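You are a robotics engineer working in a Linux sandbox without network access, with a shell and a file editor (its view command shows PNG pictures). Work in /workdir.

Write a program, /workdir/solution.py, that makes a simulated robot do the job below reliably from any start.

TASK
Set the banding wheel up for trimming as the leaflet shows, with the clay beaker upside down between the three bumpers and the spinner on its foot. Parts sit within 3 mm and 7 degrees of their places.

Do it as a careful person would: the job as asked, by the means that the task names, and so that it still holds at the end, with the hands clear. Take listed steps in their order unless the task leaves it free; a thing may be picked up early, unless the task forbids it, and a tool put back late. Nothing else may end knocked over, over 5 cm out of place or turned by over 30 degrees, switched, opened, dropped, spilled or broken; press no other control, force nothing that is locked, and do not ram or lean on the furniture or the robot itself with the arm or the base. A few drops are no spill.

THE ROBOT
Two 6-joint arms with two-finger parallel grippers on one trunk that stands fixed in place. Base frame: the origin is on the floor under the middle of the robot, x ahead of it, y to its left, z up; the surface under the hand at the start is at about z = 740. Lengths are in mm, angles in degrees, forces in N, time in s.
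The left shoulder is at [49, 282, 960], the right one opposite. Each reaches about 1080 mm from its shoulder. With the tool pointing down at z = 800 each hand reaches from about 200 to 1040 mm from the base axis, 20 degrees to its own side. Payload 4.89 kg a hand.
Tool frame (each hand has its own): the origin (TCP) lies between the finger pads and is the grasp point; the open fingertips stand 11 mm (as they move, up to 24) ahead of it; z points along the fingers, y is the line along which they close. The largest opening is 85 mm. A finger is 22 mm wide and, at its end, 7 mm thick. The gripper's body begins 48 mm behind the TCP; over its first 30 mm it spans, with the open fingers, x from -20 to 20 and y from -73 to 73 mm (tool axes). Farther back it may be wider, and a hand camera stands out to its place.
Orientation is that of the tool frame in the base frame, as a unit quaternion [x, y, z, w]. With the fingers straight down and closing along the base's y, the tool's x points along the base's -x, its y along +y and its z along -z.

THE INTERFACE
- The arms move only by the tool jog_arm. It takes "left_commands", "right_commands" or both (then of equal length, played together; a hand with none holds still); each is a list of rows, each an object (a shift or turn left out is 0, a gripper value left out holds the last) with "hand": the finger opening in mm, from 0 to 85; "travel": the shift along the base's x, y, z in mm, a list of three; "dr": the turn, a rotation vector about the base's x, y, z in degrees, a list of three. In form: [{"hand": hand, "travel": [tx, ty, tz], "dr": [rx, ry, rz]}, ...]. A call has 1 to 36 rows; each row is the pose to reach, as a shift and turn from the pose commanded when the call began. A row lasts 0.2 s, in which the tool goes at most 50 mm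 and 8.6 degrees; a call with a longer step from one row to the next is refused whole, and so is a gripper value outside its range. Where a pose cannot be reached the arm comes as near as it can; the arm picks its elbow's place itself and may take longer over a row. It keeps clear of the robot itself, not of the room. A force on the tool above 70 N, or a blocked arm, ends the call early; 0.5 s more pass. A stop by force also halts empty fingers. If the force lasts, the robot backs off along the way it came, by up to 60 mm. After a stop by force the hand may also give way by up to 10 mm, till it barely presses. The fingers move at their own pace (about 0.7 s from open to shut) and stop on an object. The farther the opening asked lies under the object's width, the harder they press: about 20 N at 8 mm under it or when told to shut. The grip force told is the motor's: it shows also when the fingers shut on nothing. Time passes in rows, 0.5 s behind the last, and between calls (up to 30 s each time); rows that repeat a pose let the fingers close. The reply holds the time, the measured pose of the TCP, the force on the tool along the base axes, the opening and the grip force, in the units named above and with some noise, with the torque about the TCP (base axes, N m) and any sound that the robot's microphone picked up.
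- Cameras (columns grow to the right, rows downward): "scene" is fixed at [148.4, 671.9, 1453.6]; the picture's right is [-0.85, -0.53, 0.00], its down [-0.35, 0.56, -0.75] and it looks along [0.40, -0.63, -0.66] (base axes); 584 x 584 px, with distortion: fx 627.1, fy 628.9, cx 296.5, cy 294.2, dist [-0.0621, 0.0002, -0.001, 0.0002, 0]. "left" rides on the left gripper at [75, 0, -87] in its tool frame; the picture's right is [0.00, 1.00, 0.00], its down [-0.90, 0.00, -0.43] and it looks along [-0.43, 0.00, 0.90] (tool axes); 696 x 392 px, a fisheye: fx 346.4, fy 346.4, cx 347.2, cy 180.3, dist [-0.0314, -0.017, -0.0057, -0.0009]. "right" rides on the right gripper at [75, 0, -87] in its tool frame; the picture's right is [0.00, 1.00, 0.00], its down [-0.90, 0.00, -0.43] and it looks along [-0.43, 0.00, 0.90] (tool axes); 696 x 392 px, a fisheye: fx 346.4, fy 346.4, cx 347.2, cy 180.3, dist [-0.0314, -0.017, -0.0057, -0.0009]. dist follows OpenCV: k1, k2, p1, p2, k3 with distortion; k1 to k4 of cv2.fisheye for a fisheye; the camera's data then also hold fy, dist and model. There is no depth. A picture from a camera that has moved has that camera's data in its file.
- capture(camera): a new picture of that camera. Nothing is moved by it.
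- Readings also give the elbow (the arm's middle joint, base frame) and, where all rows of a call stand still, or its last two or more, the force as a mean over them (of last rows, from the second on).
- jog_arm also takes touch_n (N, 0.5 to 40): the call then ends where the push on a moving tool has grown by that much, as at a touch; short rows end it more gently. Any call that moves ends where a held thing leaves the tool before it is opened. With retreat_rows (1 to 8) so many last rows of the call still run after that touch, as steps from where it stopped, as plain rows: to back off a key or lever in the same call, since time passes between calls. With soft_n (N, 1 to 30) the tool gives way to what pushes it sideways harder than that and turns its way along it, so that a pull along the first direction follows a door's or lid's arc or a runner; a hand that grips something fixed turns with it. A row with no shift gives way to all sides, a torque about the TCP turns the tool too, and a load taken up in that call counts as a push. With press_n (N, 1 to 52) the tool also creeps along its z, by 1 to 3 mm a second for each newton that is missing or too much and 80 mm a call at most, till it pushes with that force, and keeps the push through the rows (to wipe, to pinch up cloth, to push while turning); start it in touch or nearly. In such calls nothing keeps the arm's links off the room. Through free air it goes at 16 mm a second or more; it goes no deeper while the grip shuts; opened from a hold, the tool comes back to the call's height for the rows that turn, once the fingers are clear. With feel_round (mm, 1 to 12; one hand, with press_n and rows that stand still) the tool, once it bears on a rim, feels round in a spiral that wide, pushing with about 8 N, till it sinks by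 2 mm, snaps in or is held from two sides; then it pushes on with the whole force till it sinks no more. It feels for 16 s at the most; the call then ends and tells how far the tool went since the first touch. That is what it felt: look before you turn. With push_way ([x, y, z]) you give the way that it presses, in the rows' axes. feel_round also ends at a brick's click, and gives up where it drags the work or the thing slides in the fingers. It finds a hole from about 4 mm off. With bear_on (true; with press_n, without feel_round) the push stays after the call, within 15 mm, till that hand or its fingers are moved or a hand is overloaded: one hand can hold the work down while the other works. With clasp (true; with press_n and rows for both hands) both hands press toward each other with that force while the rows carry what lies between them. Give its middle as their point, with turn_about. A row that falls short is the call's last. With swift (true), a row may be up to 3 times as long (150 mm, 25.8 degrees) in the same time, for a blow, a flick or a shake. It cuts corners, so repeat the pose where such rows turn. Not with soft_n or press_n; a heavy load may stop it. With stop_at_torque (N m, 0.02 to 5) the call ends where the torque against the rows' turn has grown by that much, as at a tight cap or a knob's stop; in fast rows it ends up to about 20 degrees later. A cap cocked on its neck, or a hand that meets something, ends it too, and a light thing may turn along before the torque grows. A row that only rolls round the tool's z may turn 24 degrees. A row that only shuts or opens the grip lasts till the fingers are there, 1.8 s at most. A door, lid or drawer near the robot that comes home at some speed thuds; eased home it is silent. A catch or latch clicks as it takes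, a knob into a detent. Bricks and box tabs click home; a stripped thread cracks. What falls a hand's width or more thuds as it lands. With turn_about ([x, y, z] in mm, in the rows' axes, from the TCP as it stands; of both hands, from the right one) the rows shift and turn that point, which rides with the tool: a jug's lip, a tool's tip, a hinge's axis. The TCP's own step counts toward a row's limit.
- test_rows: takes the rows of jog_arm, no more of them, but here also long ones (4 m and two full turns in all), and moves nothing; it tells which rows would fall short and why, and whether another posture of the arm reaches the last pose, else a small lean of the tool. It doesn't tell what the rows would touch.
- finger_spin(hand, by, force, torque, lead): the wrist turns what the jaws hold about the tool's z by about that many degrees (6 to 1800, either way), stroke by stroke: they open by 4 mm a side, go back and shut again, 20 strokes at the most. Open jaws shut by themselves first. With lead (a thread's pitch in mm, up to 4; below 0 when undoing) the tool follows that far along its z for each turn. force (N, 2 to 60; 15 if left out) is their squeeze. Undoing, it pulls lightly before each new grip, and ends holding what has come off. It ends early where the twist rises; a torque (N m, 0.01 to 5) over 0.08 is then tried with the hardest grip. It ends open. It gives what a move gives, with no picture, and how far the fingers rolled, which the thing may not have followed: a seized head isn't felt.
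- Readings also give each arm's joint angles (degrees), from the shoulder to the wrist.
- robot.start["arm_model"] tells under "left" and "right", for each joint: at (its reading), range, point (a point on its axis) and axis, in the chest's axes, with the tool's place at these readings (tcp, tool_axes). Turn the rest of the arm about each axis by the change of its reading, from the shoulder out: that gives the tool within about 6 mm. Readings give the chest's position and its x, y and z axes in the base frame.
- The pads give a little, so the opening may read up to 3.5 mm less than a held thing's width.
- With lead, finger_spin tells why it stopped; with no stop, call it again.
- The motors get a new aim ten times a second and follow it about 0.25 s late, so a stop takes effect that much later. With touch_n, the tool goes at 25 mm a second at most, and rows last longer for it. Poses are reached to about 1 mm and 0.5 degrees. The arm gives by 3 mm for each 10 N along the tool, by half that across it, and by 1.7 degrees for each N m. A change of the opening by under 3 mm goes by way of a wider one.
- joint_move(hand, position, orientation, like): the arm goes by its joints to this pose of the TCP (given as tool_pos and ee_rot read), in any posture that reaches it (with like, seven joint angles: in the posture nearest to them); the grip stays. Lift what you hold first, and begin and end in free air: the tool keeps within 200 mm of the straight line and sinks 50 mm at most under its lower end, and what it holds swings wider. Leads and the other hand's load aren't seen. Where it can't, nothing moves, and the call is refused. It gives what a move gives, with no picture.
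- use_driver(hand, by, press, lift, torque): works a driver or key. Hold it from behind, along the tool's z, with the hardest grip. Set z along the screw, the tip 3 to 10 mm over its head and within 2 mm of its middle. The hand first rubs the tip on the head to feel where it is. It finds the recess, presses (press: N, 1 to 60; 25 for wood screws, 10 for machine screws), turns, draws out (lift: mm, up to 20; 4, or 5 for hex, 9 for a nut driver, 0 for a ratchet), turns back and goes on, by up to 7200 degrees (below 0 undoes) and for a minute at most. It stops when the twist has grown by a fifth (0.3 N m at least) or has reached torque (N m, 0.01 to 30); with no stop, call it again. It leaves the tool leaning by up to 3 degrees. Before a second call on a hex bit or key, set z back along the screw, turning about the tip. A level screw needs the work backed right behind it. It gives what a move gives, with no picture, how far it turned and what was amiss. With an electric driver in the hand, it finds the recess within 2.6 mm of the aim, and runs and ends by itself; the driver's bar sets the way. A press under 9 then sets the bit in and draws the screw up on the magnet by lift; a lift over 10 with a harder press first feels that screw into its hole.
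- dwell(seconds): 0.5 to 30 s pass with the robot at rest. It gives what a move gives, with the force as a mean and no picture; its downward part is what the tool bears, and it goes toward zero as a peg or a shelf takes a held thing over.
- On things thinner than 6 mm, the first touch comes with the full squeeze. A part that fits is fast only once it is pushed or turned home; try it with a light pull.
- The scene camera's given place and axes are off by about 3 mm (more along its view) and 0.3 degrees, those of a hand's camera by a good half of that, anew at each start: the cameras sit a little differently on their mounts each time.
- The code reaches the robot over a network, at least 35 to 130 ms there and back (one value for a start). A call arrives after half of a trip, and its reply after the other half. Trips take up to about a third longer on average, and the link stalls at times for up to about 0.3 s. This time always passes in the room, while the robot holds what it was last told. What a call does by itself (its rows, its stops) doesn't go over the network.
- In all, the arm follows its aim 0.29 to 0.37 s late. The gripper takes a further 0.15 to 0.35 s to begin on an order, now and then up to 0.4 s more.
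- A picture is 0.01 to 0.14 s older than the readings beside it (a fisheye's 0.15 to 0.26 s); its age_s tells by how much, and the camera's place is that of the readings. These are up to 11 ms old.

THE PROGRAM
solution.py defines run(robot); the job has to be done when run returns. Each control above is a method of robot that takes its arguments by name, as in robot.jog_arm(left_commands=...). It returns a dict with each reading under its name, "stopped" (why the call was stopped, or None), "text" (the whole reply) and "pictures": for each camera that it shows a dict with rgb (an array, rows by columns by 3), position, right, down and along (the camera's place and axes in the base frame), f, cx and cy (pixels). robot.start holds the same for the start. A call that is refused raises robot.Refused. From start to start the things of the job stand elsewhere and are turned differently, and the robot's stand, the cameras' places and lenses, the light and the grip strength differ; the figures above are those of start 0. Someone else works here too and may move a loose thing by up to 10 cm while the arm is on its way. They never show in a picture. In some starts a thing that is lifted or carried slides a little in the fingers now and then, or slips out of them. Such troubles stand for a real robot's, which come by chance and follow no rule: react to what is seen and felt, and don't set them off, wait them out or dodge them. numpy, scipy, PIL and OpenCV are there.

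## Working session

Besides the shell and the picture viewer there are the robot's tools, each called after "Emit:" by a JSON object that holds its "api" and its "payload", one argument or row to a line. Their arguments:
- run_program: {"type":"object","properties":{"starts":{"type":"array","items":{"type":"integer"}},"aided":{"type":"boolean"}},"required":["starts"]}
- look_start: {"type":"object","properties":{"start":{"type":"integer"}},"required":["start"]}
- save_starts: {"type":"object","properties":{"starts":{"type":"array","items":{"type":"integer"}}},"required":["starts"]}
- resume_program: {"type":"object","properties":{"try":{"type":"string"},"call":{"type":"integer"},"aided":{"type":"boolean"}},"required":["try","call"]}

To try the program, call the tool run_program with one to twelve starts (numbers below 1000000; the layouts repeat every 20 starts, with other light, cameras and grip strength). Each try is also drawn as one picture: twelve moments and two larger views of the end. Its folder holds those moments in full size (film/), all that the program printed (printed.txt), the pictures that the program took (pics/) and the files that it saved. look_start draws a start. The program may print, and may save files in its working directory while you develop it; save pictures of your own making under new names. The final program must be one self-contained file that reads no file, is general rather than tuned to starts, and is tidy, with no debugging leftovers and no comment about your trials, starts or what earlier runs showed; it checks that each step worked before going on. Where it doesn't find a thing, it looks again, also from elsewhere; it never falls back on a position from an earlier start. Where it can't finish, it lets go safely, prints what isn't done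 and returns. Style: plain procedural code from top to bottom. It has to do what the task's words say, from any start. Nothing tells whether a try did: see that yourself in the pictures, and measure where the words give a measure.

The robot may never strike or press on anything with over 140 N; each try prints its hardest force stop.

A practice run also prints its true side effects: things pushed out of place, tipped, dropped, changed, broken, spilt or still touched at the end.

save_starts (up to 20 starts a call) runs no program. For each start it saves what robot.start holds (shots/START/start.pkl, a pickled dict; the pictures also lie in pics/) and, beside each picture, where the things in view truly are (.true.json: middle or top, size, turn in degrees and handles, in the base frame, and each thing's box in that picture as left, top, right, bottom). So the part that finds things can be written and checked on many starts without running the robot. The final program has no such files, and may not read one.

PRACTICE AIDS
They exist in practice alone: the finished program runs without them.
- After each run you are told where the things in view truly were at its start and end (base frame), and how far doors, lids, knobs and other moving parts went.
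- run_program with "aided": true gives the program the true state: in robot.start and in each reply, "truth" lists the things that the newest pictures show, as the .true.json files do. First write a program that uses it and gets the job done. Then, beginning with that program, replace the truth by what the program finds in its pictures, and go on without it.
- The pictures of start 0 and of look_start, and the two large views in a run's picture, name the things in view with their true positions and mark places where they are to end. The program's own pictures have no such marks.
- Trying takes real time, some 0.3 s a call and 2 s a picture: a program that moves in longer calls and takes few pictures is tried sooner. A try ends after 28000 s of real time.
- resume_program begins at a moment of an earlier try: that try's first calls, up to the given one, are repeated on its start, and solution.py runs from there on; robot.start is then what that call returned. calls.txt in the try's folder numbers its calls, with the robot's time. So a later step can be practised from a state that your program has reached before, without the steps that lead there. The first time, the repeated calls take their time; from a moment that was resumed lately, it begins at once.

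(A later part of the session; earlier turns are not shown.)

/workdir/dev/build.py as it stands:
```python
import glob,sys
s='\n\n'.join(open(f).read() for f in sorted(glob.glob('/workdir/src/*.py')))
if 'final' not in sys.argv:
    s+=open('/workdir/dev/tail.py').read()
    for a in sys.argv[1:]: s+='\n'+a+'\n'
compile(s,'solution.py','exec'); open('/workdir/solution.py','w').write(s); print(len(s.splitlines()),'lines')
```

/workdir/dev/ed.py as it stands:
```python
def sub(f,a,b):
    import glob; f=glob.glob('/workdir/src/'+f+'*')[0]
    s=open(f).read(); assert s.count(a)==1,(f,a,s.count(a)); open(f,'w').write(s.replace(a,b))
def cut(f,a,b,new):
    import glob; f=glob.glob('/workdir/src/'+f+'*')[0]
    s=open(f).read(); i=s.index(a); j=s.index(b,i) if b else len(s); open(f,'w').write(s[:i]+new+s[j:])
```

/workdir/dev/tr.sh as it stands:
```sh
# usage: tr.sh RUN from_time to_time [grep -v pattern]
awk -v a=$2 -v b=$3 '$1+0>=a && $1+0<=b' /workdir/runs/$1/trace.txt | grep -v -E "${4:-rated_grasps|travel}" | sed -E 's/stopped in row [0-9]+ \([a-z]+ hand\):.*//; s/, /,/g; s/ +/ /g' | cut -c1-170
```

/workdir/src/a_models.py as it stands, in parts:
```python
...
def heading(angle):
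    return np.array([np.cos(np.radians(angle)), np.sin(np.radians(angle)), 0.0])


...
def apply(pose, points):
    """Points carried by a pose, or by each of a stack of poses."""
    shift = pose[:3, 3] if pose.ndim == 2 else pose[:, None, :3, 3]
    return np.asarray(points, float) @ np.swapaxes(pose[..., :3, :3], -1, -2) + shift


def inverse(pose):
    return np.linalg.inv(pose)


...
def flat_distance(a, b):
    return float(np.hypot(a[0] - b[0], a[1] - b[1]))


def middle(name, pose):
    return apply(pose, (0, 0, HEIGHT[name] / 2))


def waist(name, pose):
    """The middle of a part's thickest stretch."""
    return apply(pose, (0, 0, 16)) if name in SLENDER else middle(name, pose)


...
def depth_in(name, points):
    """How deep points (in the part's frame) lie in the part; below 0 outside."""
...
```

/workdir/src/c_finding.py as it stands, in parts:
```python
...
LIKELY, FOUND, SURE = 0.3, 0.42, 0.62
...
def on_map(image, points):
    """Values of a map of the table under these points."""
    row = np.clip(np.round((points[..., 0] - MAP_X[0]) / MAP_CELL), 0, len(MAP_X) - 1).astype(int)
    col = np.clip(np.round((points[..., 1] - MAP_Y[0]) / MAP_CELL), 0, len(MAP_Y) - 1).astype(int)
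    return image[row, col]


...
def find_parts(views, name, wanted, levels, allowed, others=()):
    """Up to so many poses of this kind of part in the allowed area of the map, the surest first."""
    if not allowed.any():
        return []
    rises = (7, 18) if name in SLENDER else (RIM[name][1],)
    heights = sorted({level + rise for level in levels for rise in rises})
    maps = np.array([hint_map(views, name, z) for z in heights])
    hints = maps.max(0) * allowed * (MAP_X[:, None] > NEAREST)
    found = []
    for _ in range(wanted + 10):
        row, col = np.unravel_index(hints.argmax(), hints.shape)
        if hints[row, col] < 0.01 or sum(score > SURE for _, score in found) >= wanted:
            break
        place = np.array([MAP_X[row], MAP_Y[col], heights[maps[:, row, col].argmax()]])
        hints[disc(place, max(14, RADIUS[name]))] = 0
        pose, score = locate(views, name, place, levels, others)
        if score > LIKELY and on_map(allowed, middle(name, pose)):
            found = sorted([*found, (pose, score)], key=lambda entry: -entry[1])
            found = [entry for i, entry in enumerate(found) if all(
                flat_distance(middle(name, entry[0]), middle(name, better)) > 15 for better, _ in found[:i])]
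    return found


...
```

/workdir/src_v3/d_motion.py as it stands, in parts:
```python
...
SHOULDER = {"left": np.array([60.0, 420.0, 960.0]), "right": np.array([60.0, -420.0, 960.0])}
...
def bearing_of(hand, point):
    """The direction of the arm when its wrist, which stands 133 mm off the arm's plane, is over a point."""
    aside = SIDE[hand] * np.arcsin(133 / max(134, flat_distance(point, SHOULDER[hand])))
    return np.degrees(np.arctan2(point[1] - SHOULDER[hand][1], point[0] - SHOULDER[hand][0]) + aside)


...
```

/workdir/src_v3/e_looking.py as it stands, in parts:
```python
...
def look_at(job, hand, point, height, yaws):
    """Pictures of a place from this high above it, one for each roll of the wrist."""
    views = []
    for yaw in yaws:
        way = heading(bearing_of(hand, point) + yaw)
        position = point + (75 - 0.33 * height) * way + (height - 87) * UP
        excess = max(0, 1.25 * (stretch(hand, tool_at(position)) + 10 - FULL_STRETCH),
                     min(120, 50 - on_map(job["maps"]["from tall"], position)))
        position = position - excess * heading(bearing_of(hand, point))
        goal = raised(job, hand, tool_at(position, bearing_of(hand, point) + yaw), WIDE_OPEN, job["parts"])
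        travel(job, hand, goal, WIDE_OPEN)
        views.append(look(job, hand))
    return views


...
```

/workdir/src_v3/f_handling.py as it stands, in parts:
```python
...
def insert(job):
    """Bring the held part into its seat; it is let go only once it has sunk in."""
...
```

View /tmp/a.png

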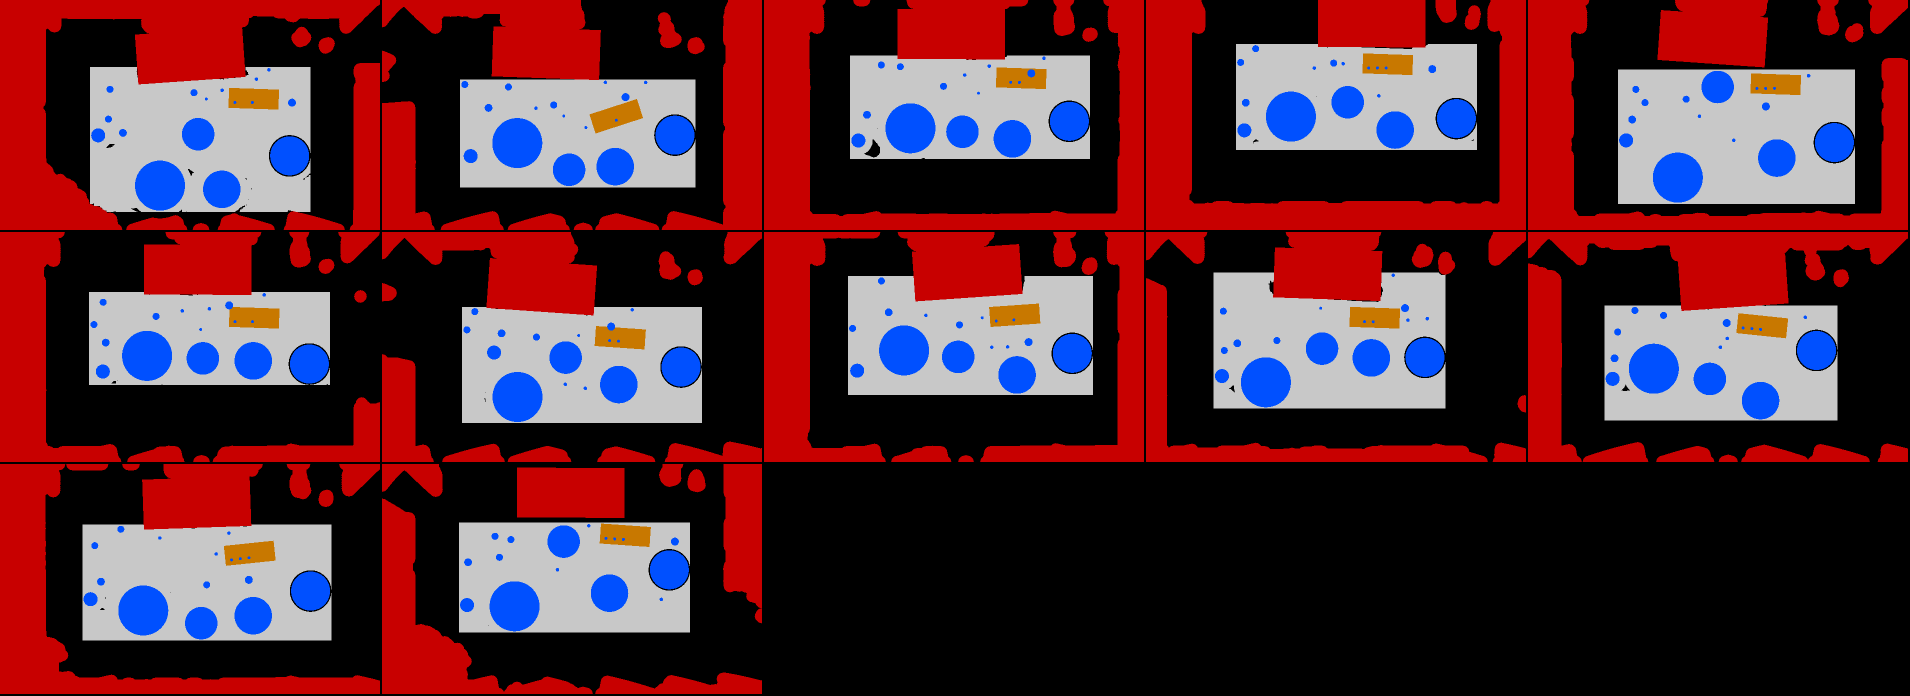

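```bash
cd /workdir && grep -E "!!" runs/021_start37/trace.txt | cut -c1-120; t=$(grep -m1 '!!' runs/021_start37/trace.txt | awk '{print int($1)}'); bash dev/tr.sh 021_start37 $((t-12)) $((t+70)); echo; bash dev/tr.sh 021_start25 1115 1162; bash dev/tr.sh 021_start25 1238 1325 travel; grep -E "!!" runs/021_start23/trace.txt | cut -c1-120 | head -20; grep -B6 -m1 "did not get" runs/021_start23/trace.txt | cut -c1-200
```

```text
 325.7     !! move RuntimeError('the bat slipped out of the fingers')
 326.5    !! move RuntimeError('the right hand did not get where it was sent: stopped in row 1 (right hand): the held th
 588.8    !! pick RuntimeError('the bumper is not where it was')
 318.0 confirm: #51 True bat@[625.9,-394.7,763.0] t0 s0.86 ERR[-0.1,0.3,0.0] T0 dyaw-0.2
 320.5 move: touch=6 -> False at [615.6,-442.0,777.8] foot F[0.0,0.2,-1.3] gap 76.7 
 320.5 confirm: #52 True bat@[625.8,-394.7,763.0] t0 s0.80 ERR[-0.2,0.3,0.0] T0 dyaw-0.2
 322.1 align: [0.12,0.27,-0.46] aim [614.94,-441.16,758.14]
 325.7 !! move RuntimeError('the bat slipped out of the fingers')
 325.7 recover 
 326.5 !! move RuntimeError('the right hand did not get where it was sent: 
 326.5 recover 
 330.9 review 
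 340.1 confirm: #54 True pan@[510.0,31.7,788.3] t0 s0.95 ERR[0.0,-0.3,0.3] T0
 340.1 confirm: #54 True head@[511.1,31.7,818.0] t0 s0.97 ERR[0.1,-0.3,0.0] T0 dyaw-0.4
 340.1 confirm: #54 True pin@[510.5,94.8,837.5] t0 s0.90 ERR[-0.5,-0.2,0.5] T0
 340.1 confirm: #54 True pin@[456.7,-0.6,837.5] t0 s0.93 ERR[-0.3,-0.6,0.5] T0
 340.1 confirm: #54 True pin@[565.8,0.8,837.5] t0 s0.93 ERR[-0.2,-0.2,0.5] T0
 340.1 confirm: #54 False bat@[511.1,31.7,839.0] t0 s0.00 ERR[-124.9,421.7,76.0] T0 dyaw-9.4
 340.1 search bat@[626.5,-394.5,786.8] t0 s0.00 ERR[-9.5,-4.5,23.8] T0 dyaw6.8
 352.9 spot: #57 True bat@[635.7,-389.5,763.0] t0 s0.83 ERR[-0.3,0.5,0.0] T0 dyaw-0.4
 352.9 inspect bat@[635.7,-389.5,763.0] t0 s0.83 ERR[-0.3,0.5,0.0] T0 dyaw-0.4
 362.0 spot: #59 True bat@[636.0,-389.6,763.0] t0 s0.90 ERR[0.0,0.4,0.0] T0 dyaw-0.4
 362.0 inspect: True bat@[636.0,-389.6,763.0] t0 s0.90 ERR[0.0,0.4,0.0] T0 dyaw-0.4
 362.0 search: True bat@[636.0,-389.6,763.0] t0 s0.90 ERR[0.0,0.4,0.0] T0 dyaw-0.4
 362.0 fit_part ======== bat cpu 65
 362.0 pick bat@[636.0,-389.6,763.0] t0 s0.90 ERR[0.0,0.4,0.0] T0 dyaw-0.4
 371.0 confirm: #60 True bat@[636.1,-390.0,763.0] t0 s0.87 ERR[0.1,0.0,0.0] T0 dyaw-0.4
 373.5 move: touch=6 -> False at [653.0,-344.8,776.5] foot F[-1.2,0.3,0.7] gap 76.9 
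 373.5 confirm: #61 True bat@[636.1,-389.9,763.0] t0 s0.88 ERR[0.1,0.1,0.0] T0 dyaw-0.5
 375.1 align: [0.01,-0.07,-0.16] aim [652.81,-345.17,758.14]
 379.1 track: #62 bat@[636.5,-389.9,786.9] t0 s0.87 ERR[0.5,0.1,-0.1] T0 dyaw-0.3 in hand [0.14,-47.77,20.48] axis [-0.3,0.1] gap 60.3
 379.1 pick: bat@[636.5,-389.9,786.9] t0 s0.87 ERR[0.5,0.1,-0.1] T0 dyaw-0.3
 379.1 insert 
 385.7 track: #63 bat@[511.3,32.5,871.4] t0 s0.94 ERR[0.3,0.5,0.4] T0 dyaw-0.1 in hand [-0.09,-48.04,20.6] axis [-0.3,-0.0] gap 60.3
 387.8 move: touch=8 -> False at [463.5,31.8,873.7] foot [511.54,32.53,853.11] F[-0.6,0.8,-1.7] gap 60.3 
 389.1 align: [-0.44,0.17,-0.01] aim [511.1,31.7,853.0]
 391.8 move: touch=4 -> True at [462.4,31.2,854.3] foot [510.5,31.81,833.84] F[-0.6,-0.2,0.1] gap 60.3 
 391.8 let_go 

1119.3 confirm: #161 True head@[420.2,159.8,756.0] t0 s0.91 ERR[0.2,-0.2,0.0] T0 dyaw0.0
1119.3 search post@[720.1,29.0,883.7] t0 s0.00 ERR[86.1,-43.0,122.7] T0
1132.0 spot: #164 True post@[747.9,1.6,773.4] t115 s0.68 ERR[97.9,3.6,26.4] T90
1132.0 inspect post@[747.9,1.6,773.4] t115 s0.68 ERR[97.9,3.6,26.4] T90
1160.5 spot: #166 True post@[748.3,1.7,770.0] t90 s0.60 ERR[98.3,3.7,23.0] T90
1160.5 inspect: True post@[748.3,1.7,770.0] t90 s0.60 ERR[98.3,3.7,23.0] T90
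1160.5 search: True post@[748.3,1.7,770.0] t90 s0.60 ERR[98.3,3.7,23.0] T90
1160.5 make_room ======== post cpu 403
1160.5 take_down 
1160.5 relocate ======== bearing cpu 403
1160.5 pick bearing@[749.3,0.1,796.0] t0 s0.55 ERR[-0.7,0.1,0.0] T0
1242.2 confirm: #178 True stand@[750.2,0.1,781.6] t0 s0.68 ERR[0.2,0.1,0.6] T0
1242.2 rated_grasps: bat tip=False [(0.1,'r',7),(0.1,'r',28)]
1242.2 rated_grasps: bat tip=False [(0.1,'r',7),(0.1,'r',28)]
1242.2 rated_grasps: post tip=False [(2.2,'r',4),(2.6,'r',6)]
1242.2 rated_grasps: post tip=False [(4.0,'r',44),(4.3,'l',44)]
1242.2 rated_grasps: bumper tip=False [(3.8,'r',4),(4.0,'l',46)]
1242.2 rated_grasps: bumper tip=False [(7.3,'l',38),(7.8,'l',40)]
1242.2 rated_grasps: post tip=False []
1242.2 make_room ======== post cpu 407
1242.2 rated_grasps: post tip=False []
1242.2 !! make_room RuntimeError('there is no room to grip the post')
1242.2 recover 
1245.4 review 
1253.0 confirm: #180 True stand@[750.0,-0.2,781.6] t0 s0.68 ERR[0.0,-0.2,0.6] T0
1253.0 search post@[748.3,1.7,770.0] t90 s0.00 ERR[98.3,3.7,23.0] T90
1263.6 spot: #183 True post@[650.1,-1.6,747.0] t90 s0.87 ERR[0.1,0.4,0.0] T90
1263.6 inspect post@[650.1,-1.6,747.0] t90 s0.87 ERR[0.1,0.4,0.0] T90
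1273.0 spot: #185 True post@[650.3,-1.6,747.0] t90 s0.90 ERR[0.3,0.4,0.0] T90
1273.0 inspect: True post@[650.3,-1.6,747.0] t90 s0.90 ERR[0.3,0.4,0.0] T90
1273.0 search: True post@[650.3,-1.6,747.0] t90 s0.90 ERR[0.3,0.4,0.0] T90
1273.0 rated_grasps: bat tip=False [(0.1,'r',7),(0.1,'r',28)]
1273.0 rated_grasps: bat tip=False [(0.1,'r',7),(0.1,'r',28)]
1273.0 rated_grasps: post tip=False [(2.2,'r',4),(2.6,'r',6)]
1273.0 rated_grasps: post tip=False [(4.0,'r',44),(4.3,'l',44)]
1273.0 rated_grasps: bumper tip=False [(3.8,'r',4),(4.0,'l',46)]
1273.0 rated_grasps: bumper tip=False [(7.1,'l',38),(7.5,'l',40)]
1273.0 rated_grasps: post tip=False [(7.4,'r',1),(8.6,'r',0)]
1273.0 relocate ======== post cpu 412
1273.0 rated_grasps: post tip=True [(22.5,'r',0),(25.8,'l',0)]
1273.0 pick post@[650.3,-1.6,747.0] t90 s0.90 ERR[0.3,0.4,0.0] T90
1273.0 rated_grasps: post tip=True [(22.5,'r',0),(25.8,'l',0)]
1286.8 confirm: #186 True post@[650.3,-1.5,747.0] t90 s0.87 ERR[0.3,0.5,0.0] T90
1289.5 move: touch=6 -> False at [650.2,3.5,767.9] foot F[-0.3,-0.3,0.5] gap 31.8 
1289.5 confirm: #187 True post@[650.4,-2.1,747.0] t90 s0.93 ERR[0.4,-0.1,0.0] T90
1291.0 align: [-0.38,0.06,0.3] aim [650.77,-9.04,751.48]
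1294.2 track: #188 post@[650.5,-1.8,770.8] t90 s0.84 ERR[-0.5,0.2,-0.2] T90 in hand [-9.43,-0.09,31.7] axis [47.1,-0.1] gap 13.5
1294.2 pick: post@[650.5,-1.8,770.8] t90 s0.84 ERR[-0.5,0.2,-0.2] T90
1294.2 set_down 
1305.8 track: #189 post@[359.8,-80.1,786.2] t0 s0.78 ERR[-0.2,-0.1,-0.8] T0 in hand [-9.43,-0.04,31.7] axis [47.1,-0.0] gap 13.5
1310.2 move: touch=2.5 -> True at [377.7,-70.6,765.5] foot [359.64,-80.99,739.82] F[-0.4,0.0,0.6] gap 13.5 
1310.2 let_go 
1314.6 confirm: #190 True post@[359.8,-81.1,761.5] t0 s0.84 ERR[-0.2,-0.1,-0.5] T0
1314.6 review 
1322.9 confirm: #192 True stand@[750.3,-0.4,781.6] t0 s0.69 ERR[0.3,-0.4,0.6] T0
1322.9 rated_grasps: bat tip=False [(0.1,'r',7),(0.1,'r',28)]
1322.9 rated_grasps: bat tip=False [(0.1,'r',7),(0.1,'r',28)]
1322.9 rated_grasps: post tip=False [(2.2,'r',4),(2.6,'r',6)]
1322.9 rated_grasps: post tip=False [(4.0,'r',44),(4.3,'l',44)]
1322.9 rated_grasps: bumper tip=False [(3.8,'r',4),(4.0,'l',46)]
1322.9 rated_grasps: bumper tip=False [(6.9,'l',38),(7.3,'l',40)]
1322.9 rated_grasps: pan tip=False [(0.0,'r',2),(0.4,'r',4)]
1322.9 fit_part ======== pan cpu 415
1322.9 pick pan@[439.6,-280.0,768.3] t0 s0.71 ERR[0.6,0.0,0.3] T0
1322.9 rated_grasps: pan tip=False [(0.0,'r',2),(0.4,'r',4)]
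1319.4      !! move RuntimeError('the right hand did not get where it was sent: None')
1348.7    !! pick RuntimeError('the beaker is not where it was')
1845.5      !! move RuntimeError('the right hand did not get where it was sent: None')
1863.2    !! pick RuntimeError("the beaker is out of the fingers' reach")
2298.0      !! move RuntimeError('the right hand did not get where it was sent: None')
1281.0    travel right [210.0, -200.0, 899.0] roll 44 lean 0
1286.5    spot: #173 False beaker@[208.9, -203.0, 768.0] t90 s0.00 ERR[-329.1, -584.0, -5.0] T0
1286.5   inspect:  beaker@[208.9, -203.0, 768.0] t90 s0.00 ERR[-329.1, -584.0, -5.0] T0
1286.5   spot: #173 True beaker@[209.5, -348.4, 768.0] t90 s0.60 ERR[-328.5, -729.4, -5.0] T0
1286.5   inspect beaker@[209.5, -348.4, 768.0] t90 s0.60 ERR[-328.5, -729.4, -5.0] T0
1286.5    travel right [210.0, -351.0, 899.0] roll -44 lean 0
1319.4      !! move RuntimeError('the right hand did not get where it was sent: None')
```

```bash
cd /workdir && python3 - <<'E'
import sys; sys.path.insert(0,'dev')
from ed import *
sub('c','''        if score > LIKELY and on_map(allowed, middle(name, pose)):
''','''        if score > LIKELY and on_map(allowed, middle(name, pose)) and all(
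                depth_in(other, apply(inverse(other_pose), waist(name, pose))) < 0 for other, other_pose in others):
''')
sub('e','''        position = position - excess * heading(bearing_of(hand, point))
''','''        excess = min(excess, flat_distance(position, SHOULDER[hand]) - 270)
        position = position - excess * heading(bearing_of(hand, point))
''')
E
python3 dev/build.py "_LIMIT=1800"; cd dev; cat spottest.py | head -30
```

```text
1693 lines
from data import *
import time
def test(run,ns,name,centre,reach,idx=None):
    L,job=job_at(run,ns[-1]); job['setbacks']=0
    views=[view_of(L[n]) for n in ns]
    ps=[p for p in job['parts'] if p['name']==name]
    part=min(ps,key=lambda p:(p['score']>0,flat_distance(p['pose'][:3,3],centre))) if idx is None else min(ps,key=lambda p:flat_distance(p['pose'][:3,3],centre))
    part['score']=0; t=time.time()
    r=spot(job,part,views,disc(centre,reach))
    T=[(t['centre'],t['tilt']) for t in L[ns[-1]]['truth'] if NAMES.get(t['name'])==name]
    print(run,ns,r,middle(name,part['pose']),round(tilt_of(part['pose'])),round(part['score'],2),'truth',T,'%.1fs'%(time.time()-t))
if __name__=='__main__':
    test('019_start5',[12,13],'post',(796,-364),35,1)
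    test('019_start5',[22,23],'post',(796,-364),35,1)
    test('019_start16',[78,79,80],'post',(693,-53),210)
    test('019_start16',[96,97],'post',(758,-138),35)
    L,job=job_at('019_start16',130)
    for p in job['parts']:
        if p['name']=='post':
            print(p['pose'][:3,3],settle([view_of(L[129]),view_of(L[130])],'post',p['pose'],3,screens(job,p))[1])
```

Emit:
{"api": "run_program", "payload": {
  "starts": [23,127,134,114,105,142,176,101,167,166,146,172],
  "aided": true
}}

```text
start 23: the program ran to its end; ended at 2017 s after 1086 calls; force stops 0; side effects: none; picture: runs/026_start23/film.png
truly, at the start (base frame, mm): wheel stand middle [572.0, -35.0, 781.0], turned -107.0 degrees; splash pan middle [586.0, 173.0, 768.0], turned -89.0 degrees; thrust bearing middle [807.0, -310.0, 761.0], turned -180.0 degrees; banding wheel head middle [544.0, -234.0, 756.0], turned 71.0 degrees; wheel bat middle [615.0, -463.0, 763.0], turned -82.0 degrees; bat pin middle [726.0, -99.0, 752.0], turned -8.0 degrees; centring post middle [866.0, -361.0, 761.0], turned 149.0 degrees; rubber bumper middle [754.0, 41.0, 748.0], turned 33.0 degrees; bat pin middle [770.0, -227.0, 758.0], turned -91.0 degrees; centring post middle [799.0, -44.0, 761.0], turned -158.0 degrees; rubber bumper middle [833.0, 214.0, 748.0], turned -113.0 degrees; bat pin middle [769.0, -262.0, 758.0], turned -91.0 degrees; centring post middle [835.0, -142.0, 761.0], turned -172.0 degrees; rubber bumper middle [840.0, 290.0, 748.0], turned -110.0 degrees; clay beaker middle [538.0, 381.0, 773.0], turned -102.0 degrees; trimming spinner middle [640.0, 346.0, 747.0], turned -143.0 degrees
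truly, at the end (base frame, mm): wheel stand middle [572.0, -35.0, 781.0], turned -107.0 degrees; splash pan middle [572.0, -35.0, 788.0], turned -105.0 degrees; thrust bearing middle [573.0, -35.0, 796.0], turned -148.0 degrees; banding wheel head middle [572.0, -35.0, 818.0], turned 122.0 degrees; wheel bat middle [573.0, -34.0, 839.0], turned 2.0 degrees; bat pin middle [570.0, 28.0, 837.0], turned -5.0 degrees; centring post middle [779.0, -441.0, 762.0], turned 163.0 degrees; rubber bumper middle [760.0, -60.0, 748.0], turned -25.0 degrees; bat pin middle [628.0, -64.0, 837.0], turned -155.0 degrees; centring post middle [720.0, -118.0, 762.0], turned 158.0 degrees; rubber bumper middle [540.0, 200.0, 748.0], turned -110.0 degrees; bat pin middle [519.0, -68.0, 837.0], turned -64.0 degrees; centring post middle [720.0, 61.0, 762.0], turned 146.0 degrees; rubber bumper middle [539.0, -260.0, 748.0], turned -153.0 degrees; clay beaker middle [639.0, -220.0, 773.0], turned -175.0 degrees; trimming spinner middle [620.0, 139.0, 747.0], turned 174.0 degrees
Setback: the pin is not where it was
Traceback (most recent call last):
  File "solution.py", line 1684, in run
    try: _run(robot)
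         ~~~~^^^^^^^
  File "solution.py", line 1609, in run
    attempt(job, next_step if job["parts"] else survey)
    ~~~~~~~^^^^^^^^^^^^^^^^^^^^^^^^^^^^^^^^^^^^^^^^^^^^
  File "solution.py", line 1690, in attempt
    if job['state']['clock']>_LIMIT: raise TimeoutError('practice time limit')
                                     ^^^^^^^^^^^^^^^^^^^^^^^^^^^^^^^^^^^^^^^^^
TimeoutError: practice time limit

start 127: the program ran to its end; ended at 694 s after 386 calls; force stops 0; side effects: none; picture: runs/026_start127/film.png
truly, at the start (base frame, mm): wheel stand middle [594.0, -52.0, 781.0], turned -4.0 degrees; splash pan middle [605.0, 171.0, 768.0], turned 99.0 degrees; thrust bearing middle [805.0, -157.0, 756.0], turned 145.0 degrees; banding wheel head middle [583.0, -253.0, 756.0], turned 0.0 degrees; wheel bat middle [571.0, -478.0, 763.0], turned -88.0 degrees; bat pin middle [740.0, -180.0, 758.0], turned -90.0 degrees; centring post middle [792.0, -78.0, 761.0], turned -24.0 degrees; rubber bumper middle [762.0, 135.0, 748.0], turned 3.0 degrees; bat pin middle [709.0, -43.0, 752.0], turned -14.0 degrees; centring post middle [784.0, 31.0, 761.0], turned 95.0 degrees; rubber bumper middle [819.0, 347.0, 748.0], turned -63.0 degrees; bat pin middle [740.0, -250.0, 758.0], turned -90.0 degrees; centring post middle [847.0, -297.0, 761.0], turned 58.0 degrees; rubber bumper middle [730.0, 384.0, 748.0], turned -117.0 degrees; clay beaker middle [542.0, 348.0, 773.0], turned -79.0 degrees; trimming spinner middle [657.0, 337.0, 747.0], turned -179.0 degrees
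truly, at the end (base frame, mm): splash pan middle [593.0, -51.0, 788.0], turned 84.0 degrees; banding wheel head middle [594.0, -52.0, 818.0], turned 1.0 degrees; wheel bat middle [595.0, -52.0, 839.0], turned 1.0 degrees; bat pin middle [649.0, -83.0, 837.0], turned -90.0 degrees; centring post middle [595.0, -95.0, 856.0], turned -23.0 degrees; rubber bumper middle [557.0, -31.0, 866.0], turned -12.0 degrees; bat pin middle [540.0, -84.0, 837.0], turned -15.0 degrees; centring post middle [557.0, -31.0, 856.0], turned 96.0 degrees; rubber bumper middle [595.0, -95.0, 866.0], turned -93.0 degrees; bat pin middle [593.0, 11.0, 837.0], turned -60.0 degrees; centring post middle [632.0, -30.0, 856.0], turned 73.0 degrees; rubber bumper middle [632.0, -30.0, 866.0], turned -162.0 degrees; clay beaker middle [595.0, -52.0, 877.0], turned -108.0 degrees; trimming spinner middle [595.0, -52.0, 913.0], turned 152.0 degrees; bat rest middle [570.0, -478.0, 749.0], turned -88.0 degrees
The wheel is set up.

start 134: the program ran to its end; ended at 754 s after 426 calls; force stops 0; side effects: none; picture: runs/026_start134/film.png
truly, at the start (base frame, mm): wheel stand middle [496.0, -18.0, 781.0], turned -158.0 degrees; splash pan middle [563.0, 197.0, 768.0], turned -88.0 degrees; thrust bearing middle [758.0, -8.0, 746.0], turned -132.0 degrees; banding wheel head middle [492.0, -249.0, 756.0], turned 75.0 degrees; wheel bat middle [608.0, -475.0, 763.0], turned -109.0 degrees; bat pin middle [664.0, -71.0, 746.0], turned -175.0 degrees; centring post middle [616.0, -306.0, 761.0], turned -106.0 degrees; rubber bumper middle [727.0, 188.0, 748.0], turned 9.0 degrees; bat pin middle [683.0, -164.0, 758.0], turned -87.0 degrees; centring post middle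 [616.0, 66.0, 761.0], turned 132.0 degrees; rubber bumper middle [703.0, 255.0, 748.0], turned -96.0 degrees; bat pin middle [685.0, -199.0, 758.0], turned -87.0 degrees; centring post middle [686.0, -59.0, 761.0], turned 107.0 degrees; rubber bumper middle [561.0, 429.0, 748.0], turned -84.0 degrees; clay beaker middle [530.0, 357.0, 773.0], turned -109.0 degrees; trimming spinner middle [622.0, 337.0, 747.0], turned -89.0 degrees
truly, at the end (base frame, mm): splash pan middle [495.0, -18.0, 788.0], turned -104.0 degrees; banding wheel head middle [496.0, -18.0, 818.0], turned 121.0 degrees; wheel bat middle [495.0, -19.0, 839.0], turned 1.0 degrees; bat pin middle [551.0, -49.0, 837.0], turned 119.0 degrees; centring post middle [457.0, 2.0, 856.0], turned -74.0 degrees; rubber bumper middle [457.0, 1.0, 866.0], turned 8.0 degrees; bat pin middle [494.0, 45.0, 837.0], turned -134.0 degrees; centring post middle [532.0, 3.0, 856.0], turned -77.0 degrees; rubber bumper middle [533.0, 3.0, 866.0], turned -133.0 degrees; bat pin middle [442.0, -51.0, 837.0], turned -74.0 degrees; centring post middle [496.0, -62.0, 856.0], turned 65.0 degrees; rubber bumper middle [496.0, -62.0, 866.0], turned -143.0 degrees; clay beaker middle [495.0, -19.0, 877.0], turned -153.0 degrees; trimming spinner middle [495.0, -19.0, 913.0], turned -118.0 degrees; bat rest middle [608.0, -476.0, 749.0], turned -109.0 degrees
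Setback: the bearing slipped out of the fingers
Setback: the bumper is not where it was
The wheel is set up.

start 114: the program ran to its end; ended at 682 s after 383 calls; force stops 0; side effects: none; picture: runs/026_start114/film.png
truly, at the start (base frame, mm): wheel stand middle [496.0, -18.0, 781.0], turned -158.0 degrees; splash pan middle [563.0, 197.0, 768.0], turned -88.0 degrees; thrust bearing middle [758.0, -8.0, 746.0], turned -132.0 degrees; banding wheel head middle [492.0, -249.0, 756.0], turned 75.0 degrees; wheel bat middle [608.0, -475.0, 763.0], turned -109.0 degrees; bat pin middle [664.0, -71.0, 746.0], turned -175.0 degrees; centring post middle [616.0, -306.0, 761.0], turned -106.0 degrees; rubber bumper middle [727.0, 188.0, 748.0], turned 9.0 degrees; bat pin middle [683.0, -164.0, 758.0], turned -87.0 degrees; centring post middle [616.0, 66.0, 761.0], turned 132.0 degrees; rubber bumper middle [703.0, 255.0, 748.0], turned -96.0 degrees; bat pin middle [685.0, -199.0, 758.0], turned -87.0 degrees; centring post middle [686.0, -59.0, 761.0], turned 107.0 degrees; rubber bumper middle [561.0, 429.0, 748.0], turned -84.0 degrees; clay beaker middle [530.0, 357.0, 773.0], turned -109.0 degrees; trimming spinner middle [622.0, 337.0, 747.0], turned -89.0 degrees
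truly, at the end (base frame, mm): splash pan middle [496.0, -18.0, 788.0], turned -104.0 degrees; banding wheel head middle [495.0, -18.0, 818.0], turned 119.0 degrees; wheel bat middle [495.0, -19.0, 839.0], turned -1.0 degrees; bat pin middle [440.0, -49.0, 837.0], turned -60.0 degrees; centring post middle [533.0, 2.0, 856.0], turned -77.0 degrees; rubber bumper middle [533.0, 3.0, 866.0], turned -8.0 degrees; bat pin middle [496.0, 44.0, 837.0], turned -134.0 degrees; centring post middle [458.0, 4.0, 856.0], turned -79.0 degrees; rubber bumper middle [458.0, 4.0, 866.0], turned -127.0 degrees; bat pin middle [549.0, -51.0, 837.0], turned -75.0 degrees; centring post middle [494.0, -62.0, 856.0], turned 46.0 degrees; rubber bumper middle [494.0, -62.0, 866.0], turned -161.0 degrees; clay beaker middle [495.0, -18.0, 877.0], turned -155.0 degrees; trimming spinner middle [494.0, -18.0, 913.0], turned -120.0 degrees; bat rest middle [608.0, -476.0, 749.0], turned -109.0 degrees
The wheel is set up.

start 105: the program ran to its end; ended at 701 s after 390 calls; force stops 0; side effects: none; picture: runs/026_start105/film.png
truly, at the start (base frame, mm): wheel stand middle [750.0, 0.0, 781.0], turned 87.0 degrees; splash pan middle [389.0, 160.0, 768.0], turned -164.0 degrees; thrust bearing middle [674.0, -193.0, 746.0], turned 175.0 degrees; banding wheel head middle [468.0, -237.0, 756.0], turned 101.0 degrees; wheel bat middle [529.0, -467.0, 763.0], turned -85.0 degrees; bat pin middle [745.0, -157.0, 758.0], turned -90.0 degrees; centring post middle [537.0, -65.0, 761.0], turned 60.0 degrees; rubber bumper middle [701.0, 126.0, 748.0], turned -118.0 degrees; bat pin middle [745.0, -192.0, 758.0], turned -90.0 degrees; centring post middle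 [796.0, -364.0, 747.0], turned 173.0 degrees; rubber bumper middle [688.0, 291.0, 748.0], turned 113.0 degrees; bat pin middle [746.0, -227.0, 758.0], turned -90.0 degrees; centring post middle [634.0, 72.0, 761.0], turned 155.0 degrees; rubber bumper middle [741.0, 328.0, 748.0], turned -89.0 degrees; clay beaker middle [537.0, 366.0, 773.0], turned -80.0 degrees; trimming spinner middle [620.0, 342.0, 747.0], turned -58.0 degrees
truly, at the end (base frame, mm): wheel stand middle [750.0, 0.0, 781.0], turned 87.0 degrees; splash pan middle [750.0, -1.0, 788.0], turned -164.0 degrees; banding wheel head middle [750.0, 0.0, 818.0], turned 105.0 degrees; wheel bat middle [750.0, 0.0, 839.0], turned -15.0 degrees; bat pin middle [795.0, -45.0, 837.0], turned -151.0 degrees; centring post middle [738.0, -42.0, 856.0], turned 44.0 degrees; rubber bumper middle [738.0, -42.0, 866.0], turned -73.0 degrees; bat pin middle [689.0, -17.0, 837.0], turned -149.0 degrees; centring post middle [719.0, 31.0, 856.0], turned 165.0 degrees; rubber bumper middle [719.0, 31.0, 866.0], turned 99.0 degrees; bat pin middle [766.0, 61.0, 837.0], turned -56.0 degrees; centring post middle [791.0, 12.0, 856.0], turned -144.0 degrees; rubber bumper middle [791.0, 12.0, 866.0], turned -104.0 degrees; clay beaker middle [750.0, 0.0, 877.0], turned -140.0 degrees; trimming spinner middle [748.0, 1.0, 913.0], turned -72.0 degrees; bat rest middle [529.0, -467.0, 749.0], turned -85.0 degrees
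The wheel is set up.

start 142: the program ran to its end; ended at 642 s after 368 calls; force stops 0; side effects: none; picture: runs/026_start142/film.png
truly, at the start (base frame, mm): wheel stand middle [420.0, 11.0, 781.0], turned -90.0 degrees; splash pan middle [527.0, 218.0, 768.0], turned -88.0 degrees; thrust bearing middle [711.0, -215.0, 746.0], turned 60.0 degrees; banding wheel head middle [433.0, -174.0, 756.0], turned -18.0 degrees; wheel bat middle [559.0, -413.0, 763.0], turned -107.0 degrees; bat pin middle [635.0, 33.0, 752.0], turned 25.0 degrees; centring post middle [770.0, -295.0, 761.0], turned -118.0 degrees; rubber bumper middle [679.0, 73.0, 748.0], turned -20.0 degrees; bat pin middle [589.0, -56.0, 746.0], turned -159.0 degrees; centring post middle [667.0, 144.0, 761.0], turned 165.0 degrees; rubber bumper middle [751.0, 254.0, 748.0], turned -94.0 degrees; bat pin middle [619.0, -178.0, 758.0], turned -73.0 degrees; centring post middle [770.0, -134.0, 761.0], turned 0.0 degrees; rubber bumper middle [761.0, 429.0, 748.0], turned -84.0 degrees; clay beaker middle [474.0, 405.0, 773.0], turned -99.0 degrees; trimming spinner middle [667.0, 333.0, 747.0], turned -93.0 degrees
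truly, at the end (base frame, mm): splash pan middle [420.0, 11.0, 788.0], turned -104.0 degrees; banding wheel head middle [421.0, 11.0, 818.0], turned 0.0 degrees; wheel bat middle [421.0, 11.0, 839.0], turned 0.0 degrees; bat pin middle [475.0, -20.0, 837.0], turned 25.0 degrees; centring post middle [383.0, 33.0, 856.0], turned -72.0 degrees; rubber bumper middle [458.0, 34.0, 866.0], turned -35.0 degrees; bat pin middle [366.0, -21.0, 837.0], turned -142.0 degrees; centring post middle [458.0, 33.0, 856.0], turned 150.0 degrees; rubber bumper middle [383.0, 32.0, 866.0], turned -124.0 degrees; bat pin middle [421.0, 74.0, 837.0], turned -43.0 degrees; centring post middle [421.0, -32.0, 856.0], turned -16.0 degrees; rubber bumper middle [421.0, -32.0, 866.0], turned -144.0 degrees; clay beaker middle [421.0, 11.0, 877.0], turned -143.0 degrees; trimming spinner middle [421.0, 12.0, 913.0], turned -123.0 degrees; bat rest middle [559.0, -412.0, 749.0], turned -107.0 degrees
The wheel is set up.

start 176: the program ran to its end; ended at 611 s after 359 calls; force stops 0; side effects: none; picture: runs/026_start176/film.png
truly, at the start (base frame, mm): wheel stand middle [633.0, 55.0, 781.0], turned -90.0 degrees; splash pan middle [498.0, 280.0, 768.0], turned 81.0 degrees; thrust bearing middle [795.0, -277.0, 746.0], turned -159.0 degrees; banding wheel head middle [596.0, -142.0, 756.0], turned -68.0 degrees; wheel bat middle [598.0, -357.0, 763.0], turned -72.0 degrees; bat pin middle [794.0, 60.0, 752.0], turned 124.0 degrees; centring post middle [747.0, -289.0, 761.0], turned 165.0 degrees; rubber bumper middle [664.0, 236.0, 748.0], turned -70.0 degrees; bat pin middle [740.0, -115.0, 758.0], turned -90.0 degrees; centring post middle [753.0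, -366.0, 761.0], turned -6.0 degrees; rubber bumper middle [782.0, 450.0, 748.0], turned -23.0 degrees; bat pin middle [740.0, -150.0, 758.0], turned -90.0 degrees; centring post middle [927.0, -230.0, 761.0], turned -174.0 degrees; rubber bumper middle [625.0, 446.0, 748.0], turned -64.0 degrees; clay beaker middle [522.0, 455.0, 773.0], turned 40.0 degrees; trimming spinner middle [653.0, 394.0, 747.0], turned -84.0 degrees
truly, at the end (base frame, mm): wheel stand middle [633.0, 55.0, 781.0], turned -90.0 degrees; splash pan middle [632.0, 54.0, 788.0], turned 66.0 degrees; banding wheel head middle [633.0, 55.0, 818.0], turned -59.0 degrees; wheel bat middle [632.0, 55.0, 839.0], turned -59.0 degrees; bat pin middle [687.0, 87.0, 837.0], turned 124.0 degrees; centring post middle [631.0, 98.0, 856.0], turned -90.0 degrees; rubber bumper middle [631.0, 98.0, 866.0], turned -85.0 degrees; bat pin middle [578.0, 86.0, 837.0], turned -134.0 degrees; centring post middle [670.0, 34.0, 856.0], turned 24.0 degrees; rubber bumper middle [670.0, 34.0, 866.0], turned -67.0 degrees; bat pin middle [634.0, -8.0, 837.0], turned -74.0 degrees; centring post middle [595.0, 33.0, 856.0], turned 158.0 degrees; rubber bumper middle [595.0, 32.0, 866.0], turned -77.0 degrees; clay beaker middle [633.0, 55.0, 877.0], turned -4.0 degrees; trimming spinner middle [632.0, 55.0, 913.0], turned -113.0 degrees; bat rest middle [598.0, -357.0, 749.0], turned -72.0 degrees
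The wheel is set up.

start 101: the program ran to its end; ended at 734 s after 444 calls; force stops 0; side effects: none; picture: runs/026_start101/film.png
truly, at the start (base frame, mm): wheel stand middle [374.0, 17.0, 781.0], turned -104.0 degrees; splash pan middle [439.0, 240.0, 768.0], turned 177.0 degrees; thrust bearing middle [690.0, -349.0, 746.0], turned -167.0 degrees; banding wheel head middle [433.0, -173.0, 756.0], turned 9.0 degrees; wheel bat middle [565.0, -405.0, 763.0], turned -88.0 degrees; bat pin middle [690.0, -130.0, 758.0], turned -90.0 degrees; centring post middle [786.0, -244.0, 761.0], turned -111.0 degrees; rubber bumper middle [646.0, 80.0, 748.0], turned 15.0 degrees; bat pin middle [592.0, -101.0, 752.0], turned -38.0 degrees; centring post middle [530.0, 75.0, 761.0], turned -92.0 degrees; rubber bumper middle [640.0, 307.0, 748.0], turned -121.0 degrees; bat pin middle [690.0, -200.0, 758.0], turned -90.0 degrees; centring post middle [481.0, 24.0, 761.0], turned -131.0 degrees; rubber bumper middle [682.0, 418.0, 748.0], turned -88.0 degrees; clay beaker middle [435.0, 431.0, 773.0], turned -62.0 degrees; trimming spinner middle [623.0, 369.0, 747.0], turned -140.0 degrees
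truly, at the end (base frame, mm): splash pan middle [375.0, 18.0, 788.0], turned 132.0 degrees; banding wheel head middle [375.0, 17.0, 818.0], turned 13.0 degrees; wheel bat middle [374.0, 16.0, 839.0], turned 13.0 degrees; bat pin middle [434.0, -2.0, 837.0], turned -76.0 degrees; centring post middle [406.0, 46.0, 856.0], turned -68.0 degrees; rubber bumper middle [332.0, 29.0, 866.0], turned 27.0 degrees; bat pin middle [360.0, 78.0, 837.0], turned -8.0 degrees; centring post middle [383.0, -26.0, 856.0], turned -19.0 degrees; rubber bumper middle [406.0, 46.0, 866.0], turned -164.0 degrees; bat pin middle [328.0, -26.0, 837.0], turned -62.0 degrees; centring post middle [332.0, 29.0, 856.0], turned -121.0 degrees; rubber bumper middle [383.0, -27.0, 866.0], turned -152.0 degrees; clay beaker middle [374.0, 17.0, 877.0], turned -95.0 degrees; trimming spinner middle [374.0, 17.0, 913.0], turned 173.0 degrees; bat rest middle [564.0, -405.0, 749.0], turned -88.0 degrees
Setback: the pan slipped out of the fingers
The wheel is set up.

start 167: the program ran to its end; ended at 746 s after 427 calls; force stops 0; side effects: none; picture: runs/026_start167/film.png
truly, at the start (base frame, mm): wheel stand middle [594.0, -51.0, 781.0], turned -4.0 degrees; splash pan middle [605.0, 172.0, 768.0], turned 99.0 degrees; thrust bearing middle [805.0, -156.0, 756.0], turned 145.0 degrees; banding wheel head middle [583.0, -253.0, 756.0], turned 0.0 degrees; wheel bat middle [571.0, -478.0, 763.0], turned -88.0 degrees; bat pin middle [740.0, -180.0, 758.0], turned -90.0 degrees; centring post middle [792.0, -78.0, 761.0], turned -24.0 degrees; rubber bumper middle [762.0, 136.0, 748.0], turned 3.0 degrees; bat pin middle [709.0, -43.0, 752.0], turned -14.0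 degrees; centring post middle [784.0, 31.0, 761.0], turned 95.0 degrees; rubber bumper middle [819.0, 347.0, 748.0], turned -63.0 degrees; bat pin middle [740.0, -250.0, 758.0], turned -90.0 degrees; centring post middle [848.0, -297.0, 761.0], turned 58.0 degrees; rubber bumper middle [730.0, 384.0, 748.0], turned -117.0 degrees; clay beaker middle [541.0, 348.0, 773.0], turned -79.0 degrees; trimming spinner middle [657.0, 337.0, 747.0], turned -179.0 degrees
truly, at the end (base frame, mm): splash pan middle [593.0, -51.0, 788.0], turned 84.0 degrees; banding wheel head middle [594.0, -52.0, 818.0], turned -1.0 degrees; wheel bat middle [594.0, -53.0, 839.0], turned -1.0 degrees; bat pin middle [595.0, 11.0, 837.0], turned -76.0 degrees; centring post middle [593.0, -96.0, 856.0], turned -27.0 degrees; rubber bumper middle [557.0, -31.0, 866.0], turned -14.0 degrees; bat pin middle [538.0, -82.0, 837.0], turned -17.0 degrees; centring post middle [557.0, -31.0, 856.0], turned 94.0 degrees; rubber bumper middle [631.0, -32.0, 866.0], turned -95.0 degrees; bat pin middle [648.0, -85.0, 837.0], turned -76.0 degrees; centring post middle [631.0, -32.0, 856.0], turned 86.0 degrees; rubber bumper middle [593.0, -97.0, 866.0], turned -165.0 degrees; clay beaker middle [593.0, -53.0, 877.0], turned -110.0 degrees; trimming spinner middle [593.0, -53.0, 913.0], turned 150.0 degrees; bat rest middle [571.0, -477.0, 749.0], turned -88.0 degrees
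The wheel is set up.

start 166: the program ran to its end; ended at 1944 s after 799 calls; force stops 0; side effects: none; picture: runs/026_start166/film.png
truly, at the start (base frame, mm): wheel stand middle [509.0, -137.0, 781.0], turned -174.0 degrees; splash pan middle [513.0, 75.0, 768.0], turned -91.0 degrees; thrust bearing middle [672.0, -149.0, 746.0], turned -65.0 degrees; banding wheel head middle [429.0, -326.0, 756.0], turned -28.0 degrees; wheel bat middle [495.0, -542.0, 763.0], turned -92.0 degrees; bat pin middle [605.0, -170.0, 752.0], turned -153.0 degrees; centring post middle [692.0, -86.0, 761.0], turned -42.0 degrees; rubber bumper middle [656.0, 44.0, 748.0], turned -163.0 degrees; bat pin middle [709.0, -329.0, 758.0], turned -94.0 degrees; centring post middle [752.0, -221.0, 761.0], turned 16.0 degrees; rubber bumper middle [720.0, 166.0, 748.0], turned -123.0 degrees; bat pin middle [707.0, -364.0, 758.0], turned -94.0 degrees; centring post middle [843.0, -379.0, 761.0], turned -94.0 degrees; rubber bumper middle [667.0, 306.0, 748.0], turned -123.0 degrees; clay beaker middle [460.0, 301.0, 773.0], turned 26.0 degrees; trimming spinner middle [585.0, 257.0, 747.0], turned -101.0 degrees
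truly, at the end (base frame, mm): wheel stand middle [509.0, -137.0, 781.0], turned -174.0 degrees; splash pan middle [513.0, 75.0, 768.0], turned -91.0 degrees; thrust bearing middle [672.0, -149.0, 746.0], turned -65.0 degrees; banding wheel head middle [429.0, -326.0, 756.0], turned -28.0 degrees; wheel bat middle [495.0, -542.0, 763.0], turned -92.0 degrees; bat pin middle [605.0, -170.0, 752.0], turned -153.0 degrees; centring post middle [692.0, -86.0, 761.0], turned -42.0 degrees; rubber bumper middle [656.0, 44.0, 748.0], turned -163.0 degrees; bat pin middle [709.0, -329.0, 758.0], turned -94.0 degrees; centring post middle [752.0, -221.0, 761.0], turned 16.0 degrees; rubber bumper middle [720.0, 166.0, 748.0], turned -123.0 degrees; bat pin middle [707.0, -364.0, 758.0], turned -94.0 degrees; centring post middle [843.0, -379.0, 761.0], turned -94.0 degrees; rubber bumper middle [667.0, 306.0, 748.0], turned -123.0 degrees; clay beaker middle [460.0, 301.0, 773.0], turned 26.0 degrees; trimming spinner middle [585.0, 257.0, 747.0], turned -101.0 degrees
Setback: the beaker is not to be found
Setback: the beaker is not to be found
Setback: the beaker is not to be found
Setback: the beaker is not to be found
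Setback: the beaker is not to be found
Setback: the beaker is not to be found
Setback: the beaker is not to be found
Setback: the beaker is not to be found
Setback: the beaker is not to be found
Traceback (most recent call last):
  File "solution.py", line 1684, in run
    try: _run(robot)
         ~~~~^^^^^^^
  File "solution.py", line 1609, in run
    attempt(job, next_step if job["parts"] else survey)
    ~~~~~~~^^^^^^^^^^^^^^^^^^^^^^^^^^^^^^^^^^^^^^^^^^^^
  File "solution.py", line 1690, in attempt
    if job['state']['clock']>_LIMIT: raise TimeoutError('practice time limit')
                                     ^^^^^^^^^^^^^^^^^^^^^^^^^^^^^^^^^^^^^^^^^
TimeoutError: practice time limit

start 146: the program ran to its end; ended at 652 s after 383 calls; force stops 0; side effects: none; picture: runs/026_start146/film.png
truly, at the start (base frame, mm): wheel stand middle [509.0, -137.0, 781.0], turned -174.0 degrees; splash pan middle [513.0, 75.0, 768.0], turned -91.0 degrees; thrust bearing middle [672.0, -149.0, 746.0], turned -65.0 degrees; banding wheel head middle [429.0, -326.0, 756.0], turned -28.0 degrees; wheel bat middle [495.0, -542.0, 763.0], turned -92.0 degrees; bat pin middle [605.0, -170.0, 752.0], turned -153.0 degrees; centring post middle [692.0, -86.0, 761.0], turned -42.0 degrees; rubber bumper middle [656.0, 44.0, 748.0], turned -163.0 degrees; bat pin middle [709.0, -329.0, 758.0], turned -94.0 degrees; centring post middle [752.0, -221.0, 761.0], turned 16.0 degrees; rubber bumper middle [720.0, 166.0, 748.0], turned -123.0 degrees; bat pin middle [707.0, -364.0, 758.0], turned -94.0 degrees; centring post middle [843.0, -379.0, 761.0], turned -94.0 degrees; rubber bumper middle [667.0, 306.0, 748.0], turned -123.0 degrees; clay beaker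 middle [460.0, 301.0, 773.0], turned 26.0 degrees; trimming spinner middle [585.0, 257.0, 747.0], turned -101.0 degrees
truly, at the end (base frame, mm): splash pan middle [509.0, -136.0, 788.0], turned -106.0 degrees; banding wheel head middle [509.0, -137.0, 818.0], turned -15.0 degrees; wheel bat middle [509.0, -136.0, 839.0], turned -15.0 degrees; bat pin middle [448.0, -153.0, 837.0], turned -139.0 degrees; centring post middle [498.0, -178.0, 856.0], turned -88.0 degrees; rubber bumper middle [498.0, -179.0, 866.0], turned -178.0 degrees; bat pin middle [554.0, -181.0, 837.0], turned -3.0 degrees; centring post middle [551.0, -125.0, 856.0], turned 30.0 degrees; rubber bumper middle [478.0, -106.0, 866.0], turned -153.0 degrees; bat pin middle [526.0, -76.0, 837.0], turned -64.0 degrees; centring post middle [478.0, -106.0, 856.0], turned -124.0 degrees; rubber bumper middle [551.0, -125.0, 866.0], turned -154.0 degrees; clay beaker middle [509.0, -135.0, 877.0], turned -19.0 degrees; trimming spinner middle [509.0, -135.0, 913.0], turned -146.0 degrees; bat rest middle [496.0, -542.0, 749.0], turned -92.0 degrees; parts board middle [726.0, -370.0, 747.0], turned -94.0 degrees
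The wheel is set up.

start 172: the program ran to its end; ended at 705 s after 384 calls; force stops 0; side effects: none; picture: runs/026_start172/film.png
truly, at the start (base frame, mm): wheel stand middle [507.0, -130.0, 781.0], turned 22.0 degrees; splash pan middle [512.0, 99.0, 768.0], turned -96.0 degrees; thrust bearing middle [826.0, -478.0, 746.0], turned -143.0 degrees; banding wheel head middle [577.0, -354.0, 756.0], turned -104.0 degrees; wheel bat middle [669.0, -565.0, 763.0], turned -113.0 degrees; bat pin middle [714.0, -175.0, 752.0], turned -152.0 degrees; centring post middle [799.0, -270.0, 761.0], turned 93.0 degrees; rubber bumper middle [759.0, -99.0, 748.0], turned -33.0 degrees; bat pin middle [706.0, -286.0, 758.0], turned -88.0 degrees; centring post middle [747.0, -30.0, 761.0], turned -1.0 degrees; rubber bumper middle [791.0, 244.0, 748.0], turned -74.0 degrees; bat pin middle [707.0, -321.0, 758.0], turned -88.0 degrees; centring post middle [644.0, -99.0, 761.0], turned 156.0 degrees; rubber bumper middle [665.0, 230.0, 748.0], turned -86.0 degrees; clay beaker middle [562.0, 294.0, 773.0], turned -76.0 degrees; trimming spinner middle [734.0, 157.0, 747.0], turned -123.0 degrees
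truly, at the end (base frame, mm): wheel stand middle [507.0, -130.0, 781.0], turned 22.0 degrees; splash pan middle [506.0, -131.0, 788.0], turned -126.0 degrees; thrust bearing middle [507.0, -131.0, 796.0], turned -114.0 degrees; banding wheel head middle [507.0, -131.0, 818.0], turned -75.0 degrees; wheel bat middle [506.0, -131.0, 839.0], turned -75.0 degrees; bat pin middle [491.0, -192.0, 837.0], turned -150.0 degrees; centring post middle [517.0, -90.0, 856.0], turned 124.0 degrees; rubber bumper middle [538.0, -162.0, 866.0], turned -32.0 degrees; bat pin middle [568.0, -115.0, 837.0], turned -149.0 degrees; centring post middle [465.0, -143.0, 856.0], turned -1.0 degrees; rubber bumper middle [517.0, -90.0, 866.0], turned -118.0 degrees; bat pin middle [462.0, -86.0, 837.0], turned -73.0 degrees; centring post middle [537.0, -162.0, 856.0], turned -176.0 degrees; rubber bumper middle [465.0, -144.0, 866.0], turned -131.0 degrees; clay beaker middle [506.0, -132.0, 877.0], turned -121.0 degrees; trimming spinner middle [505.0, -132.0, 913.0], turned -152.0 degrees
Setback: the pin does not show in its seat
Setback: there is no room to seat the post in this grip
The wheel is set up.
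```

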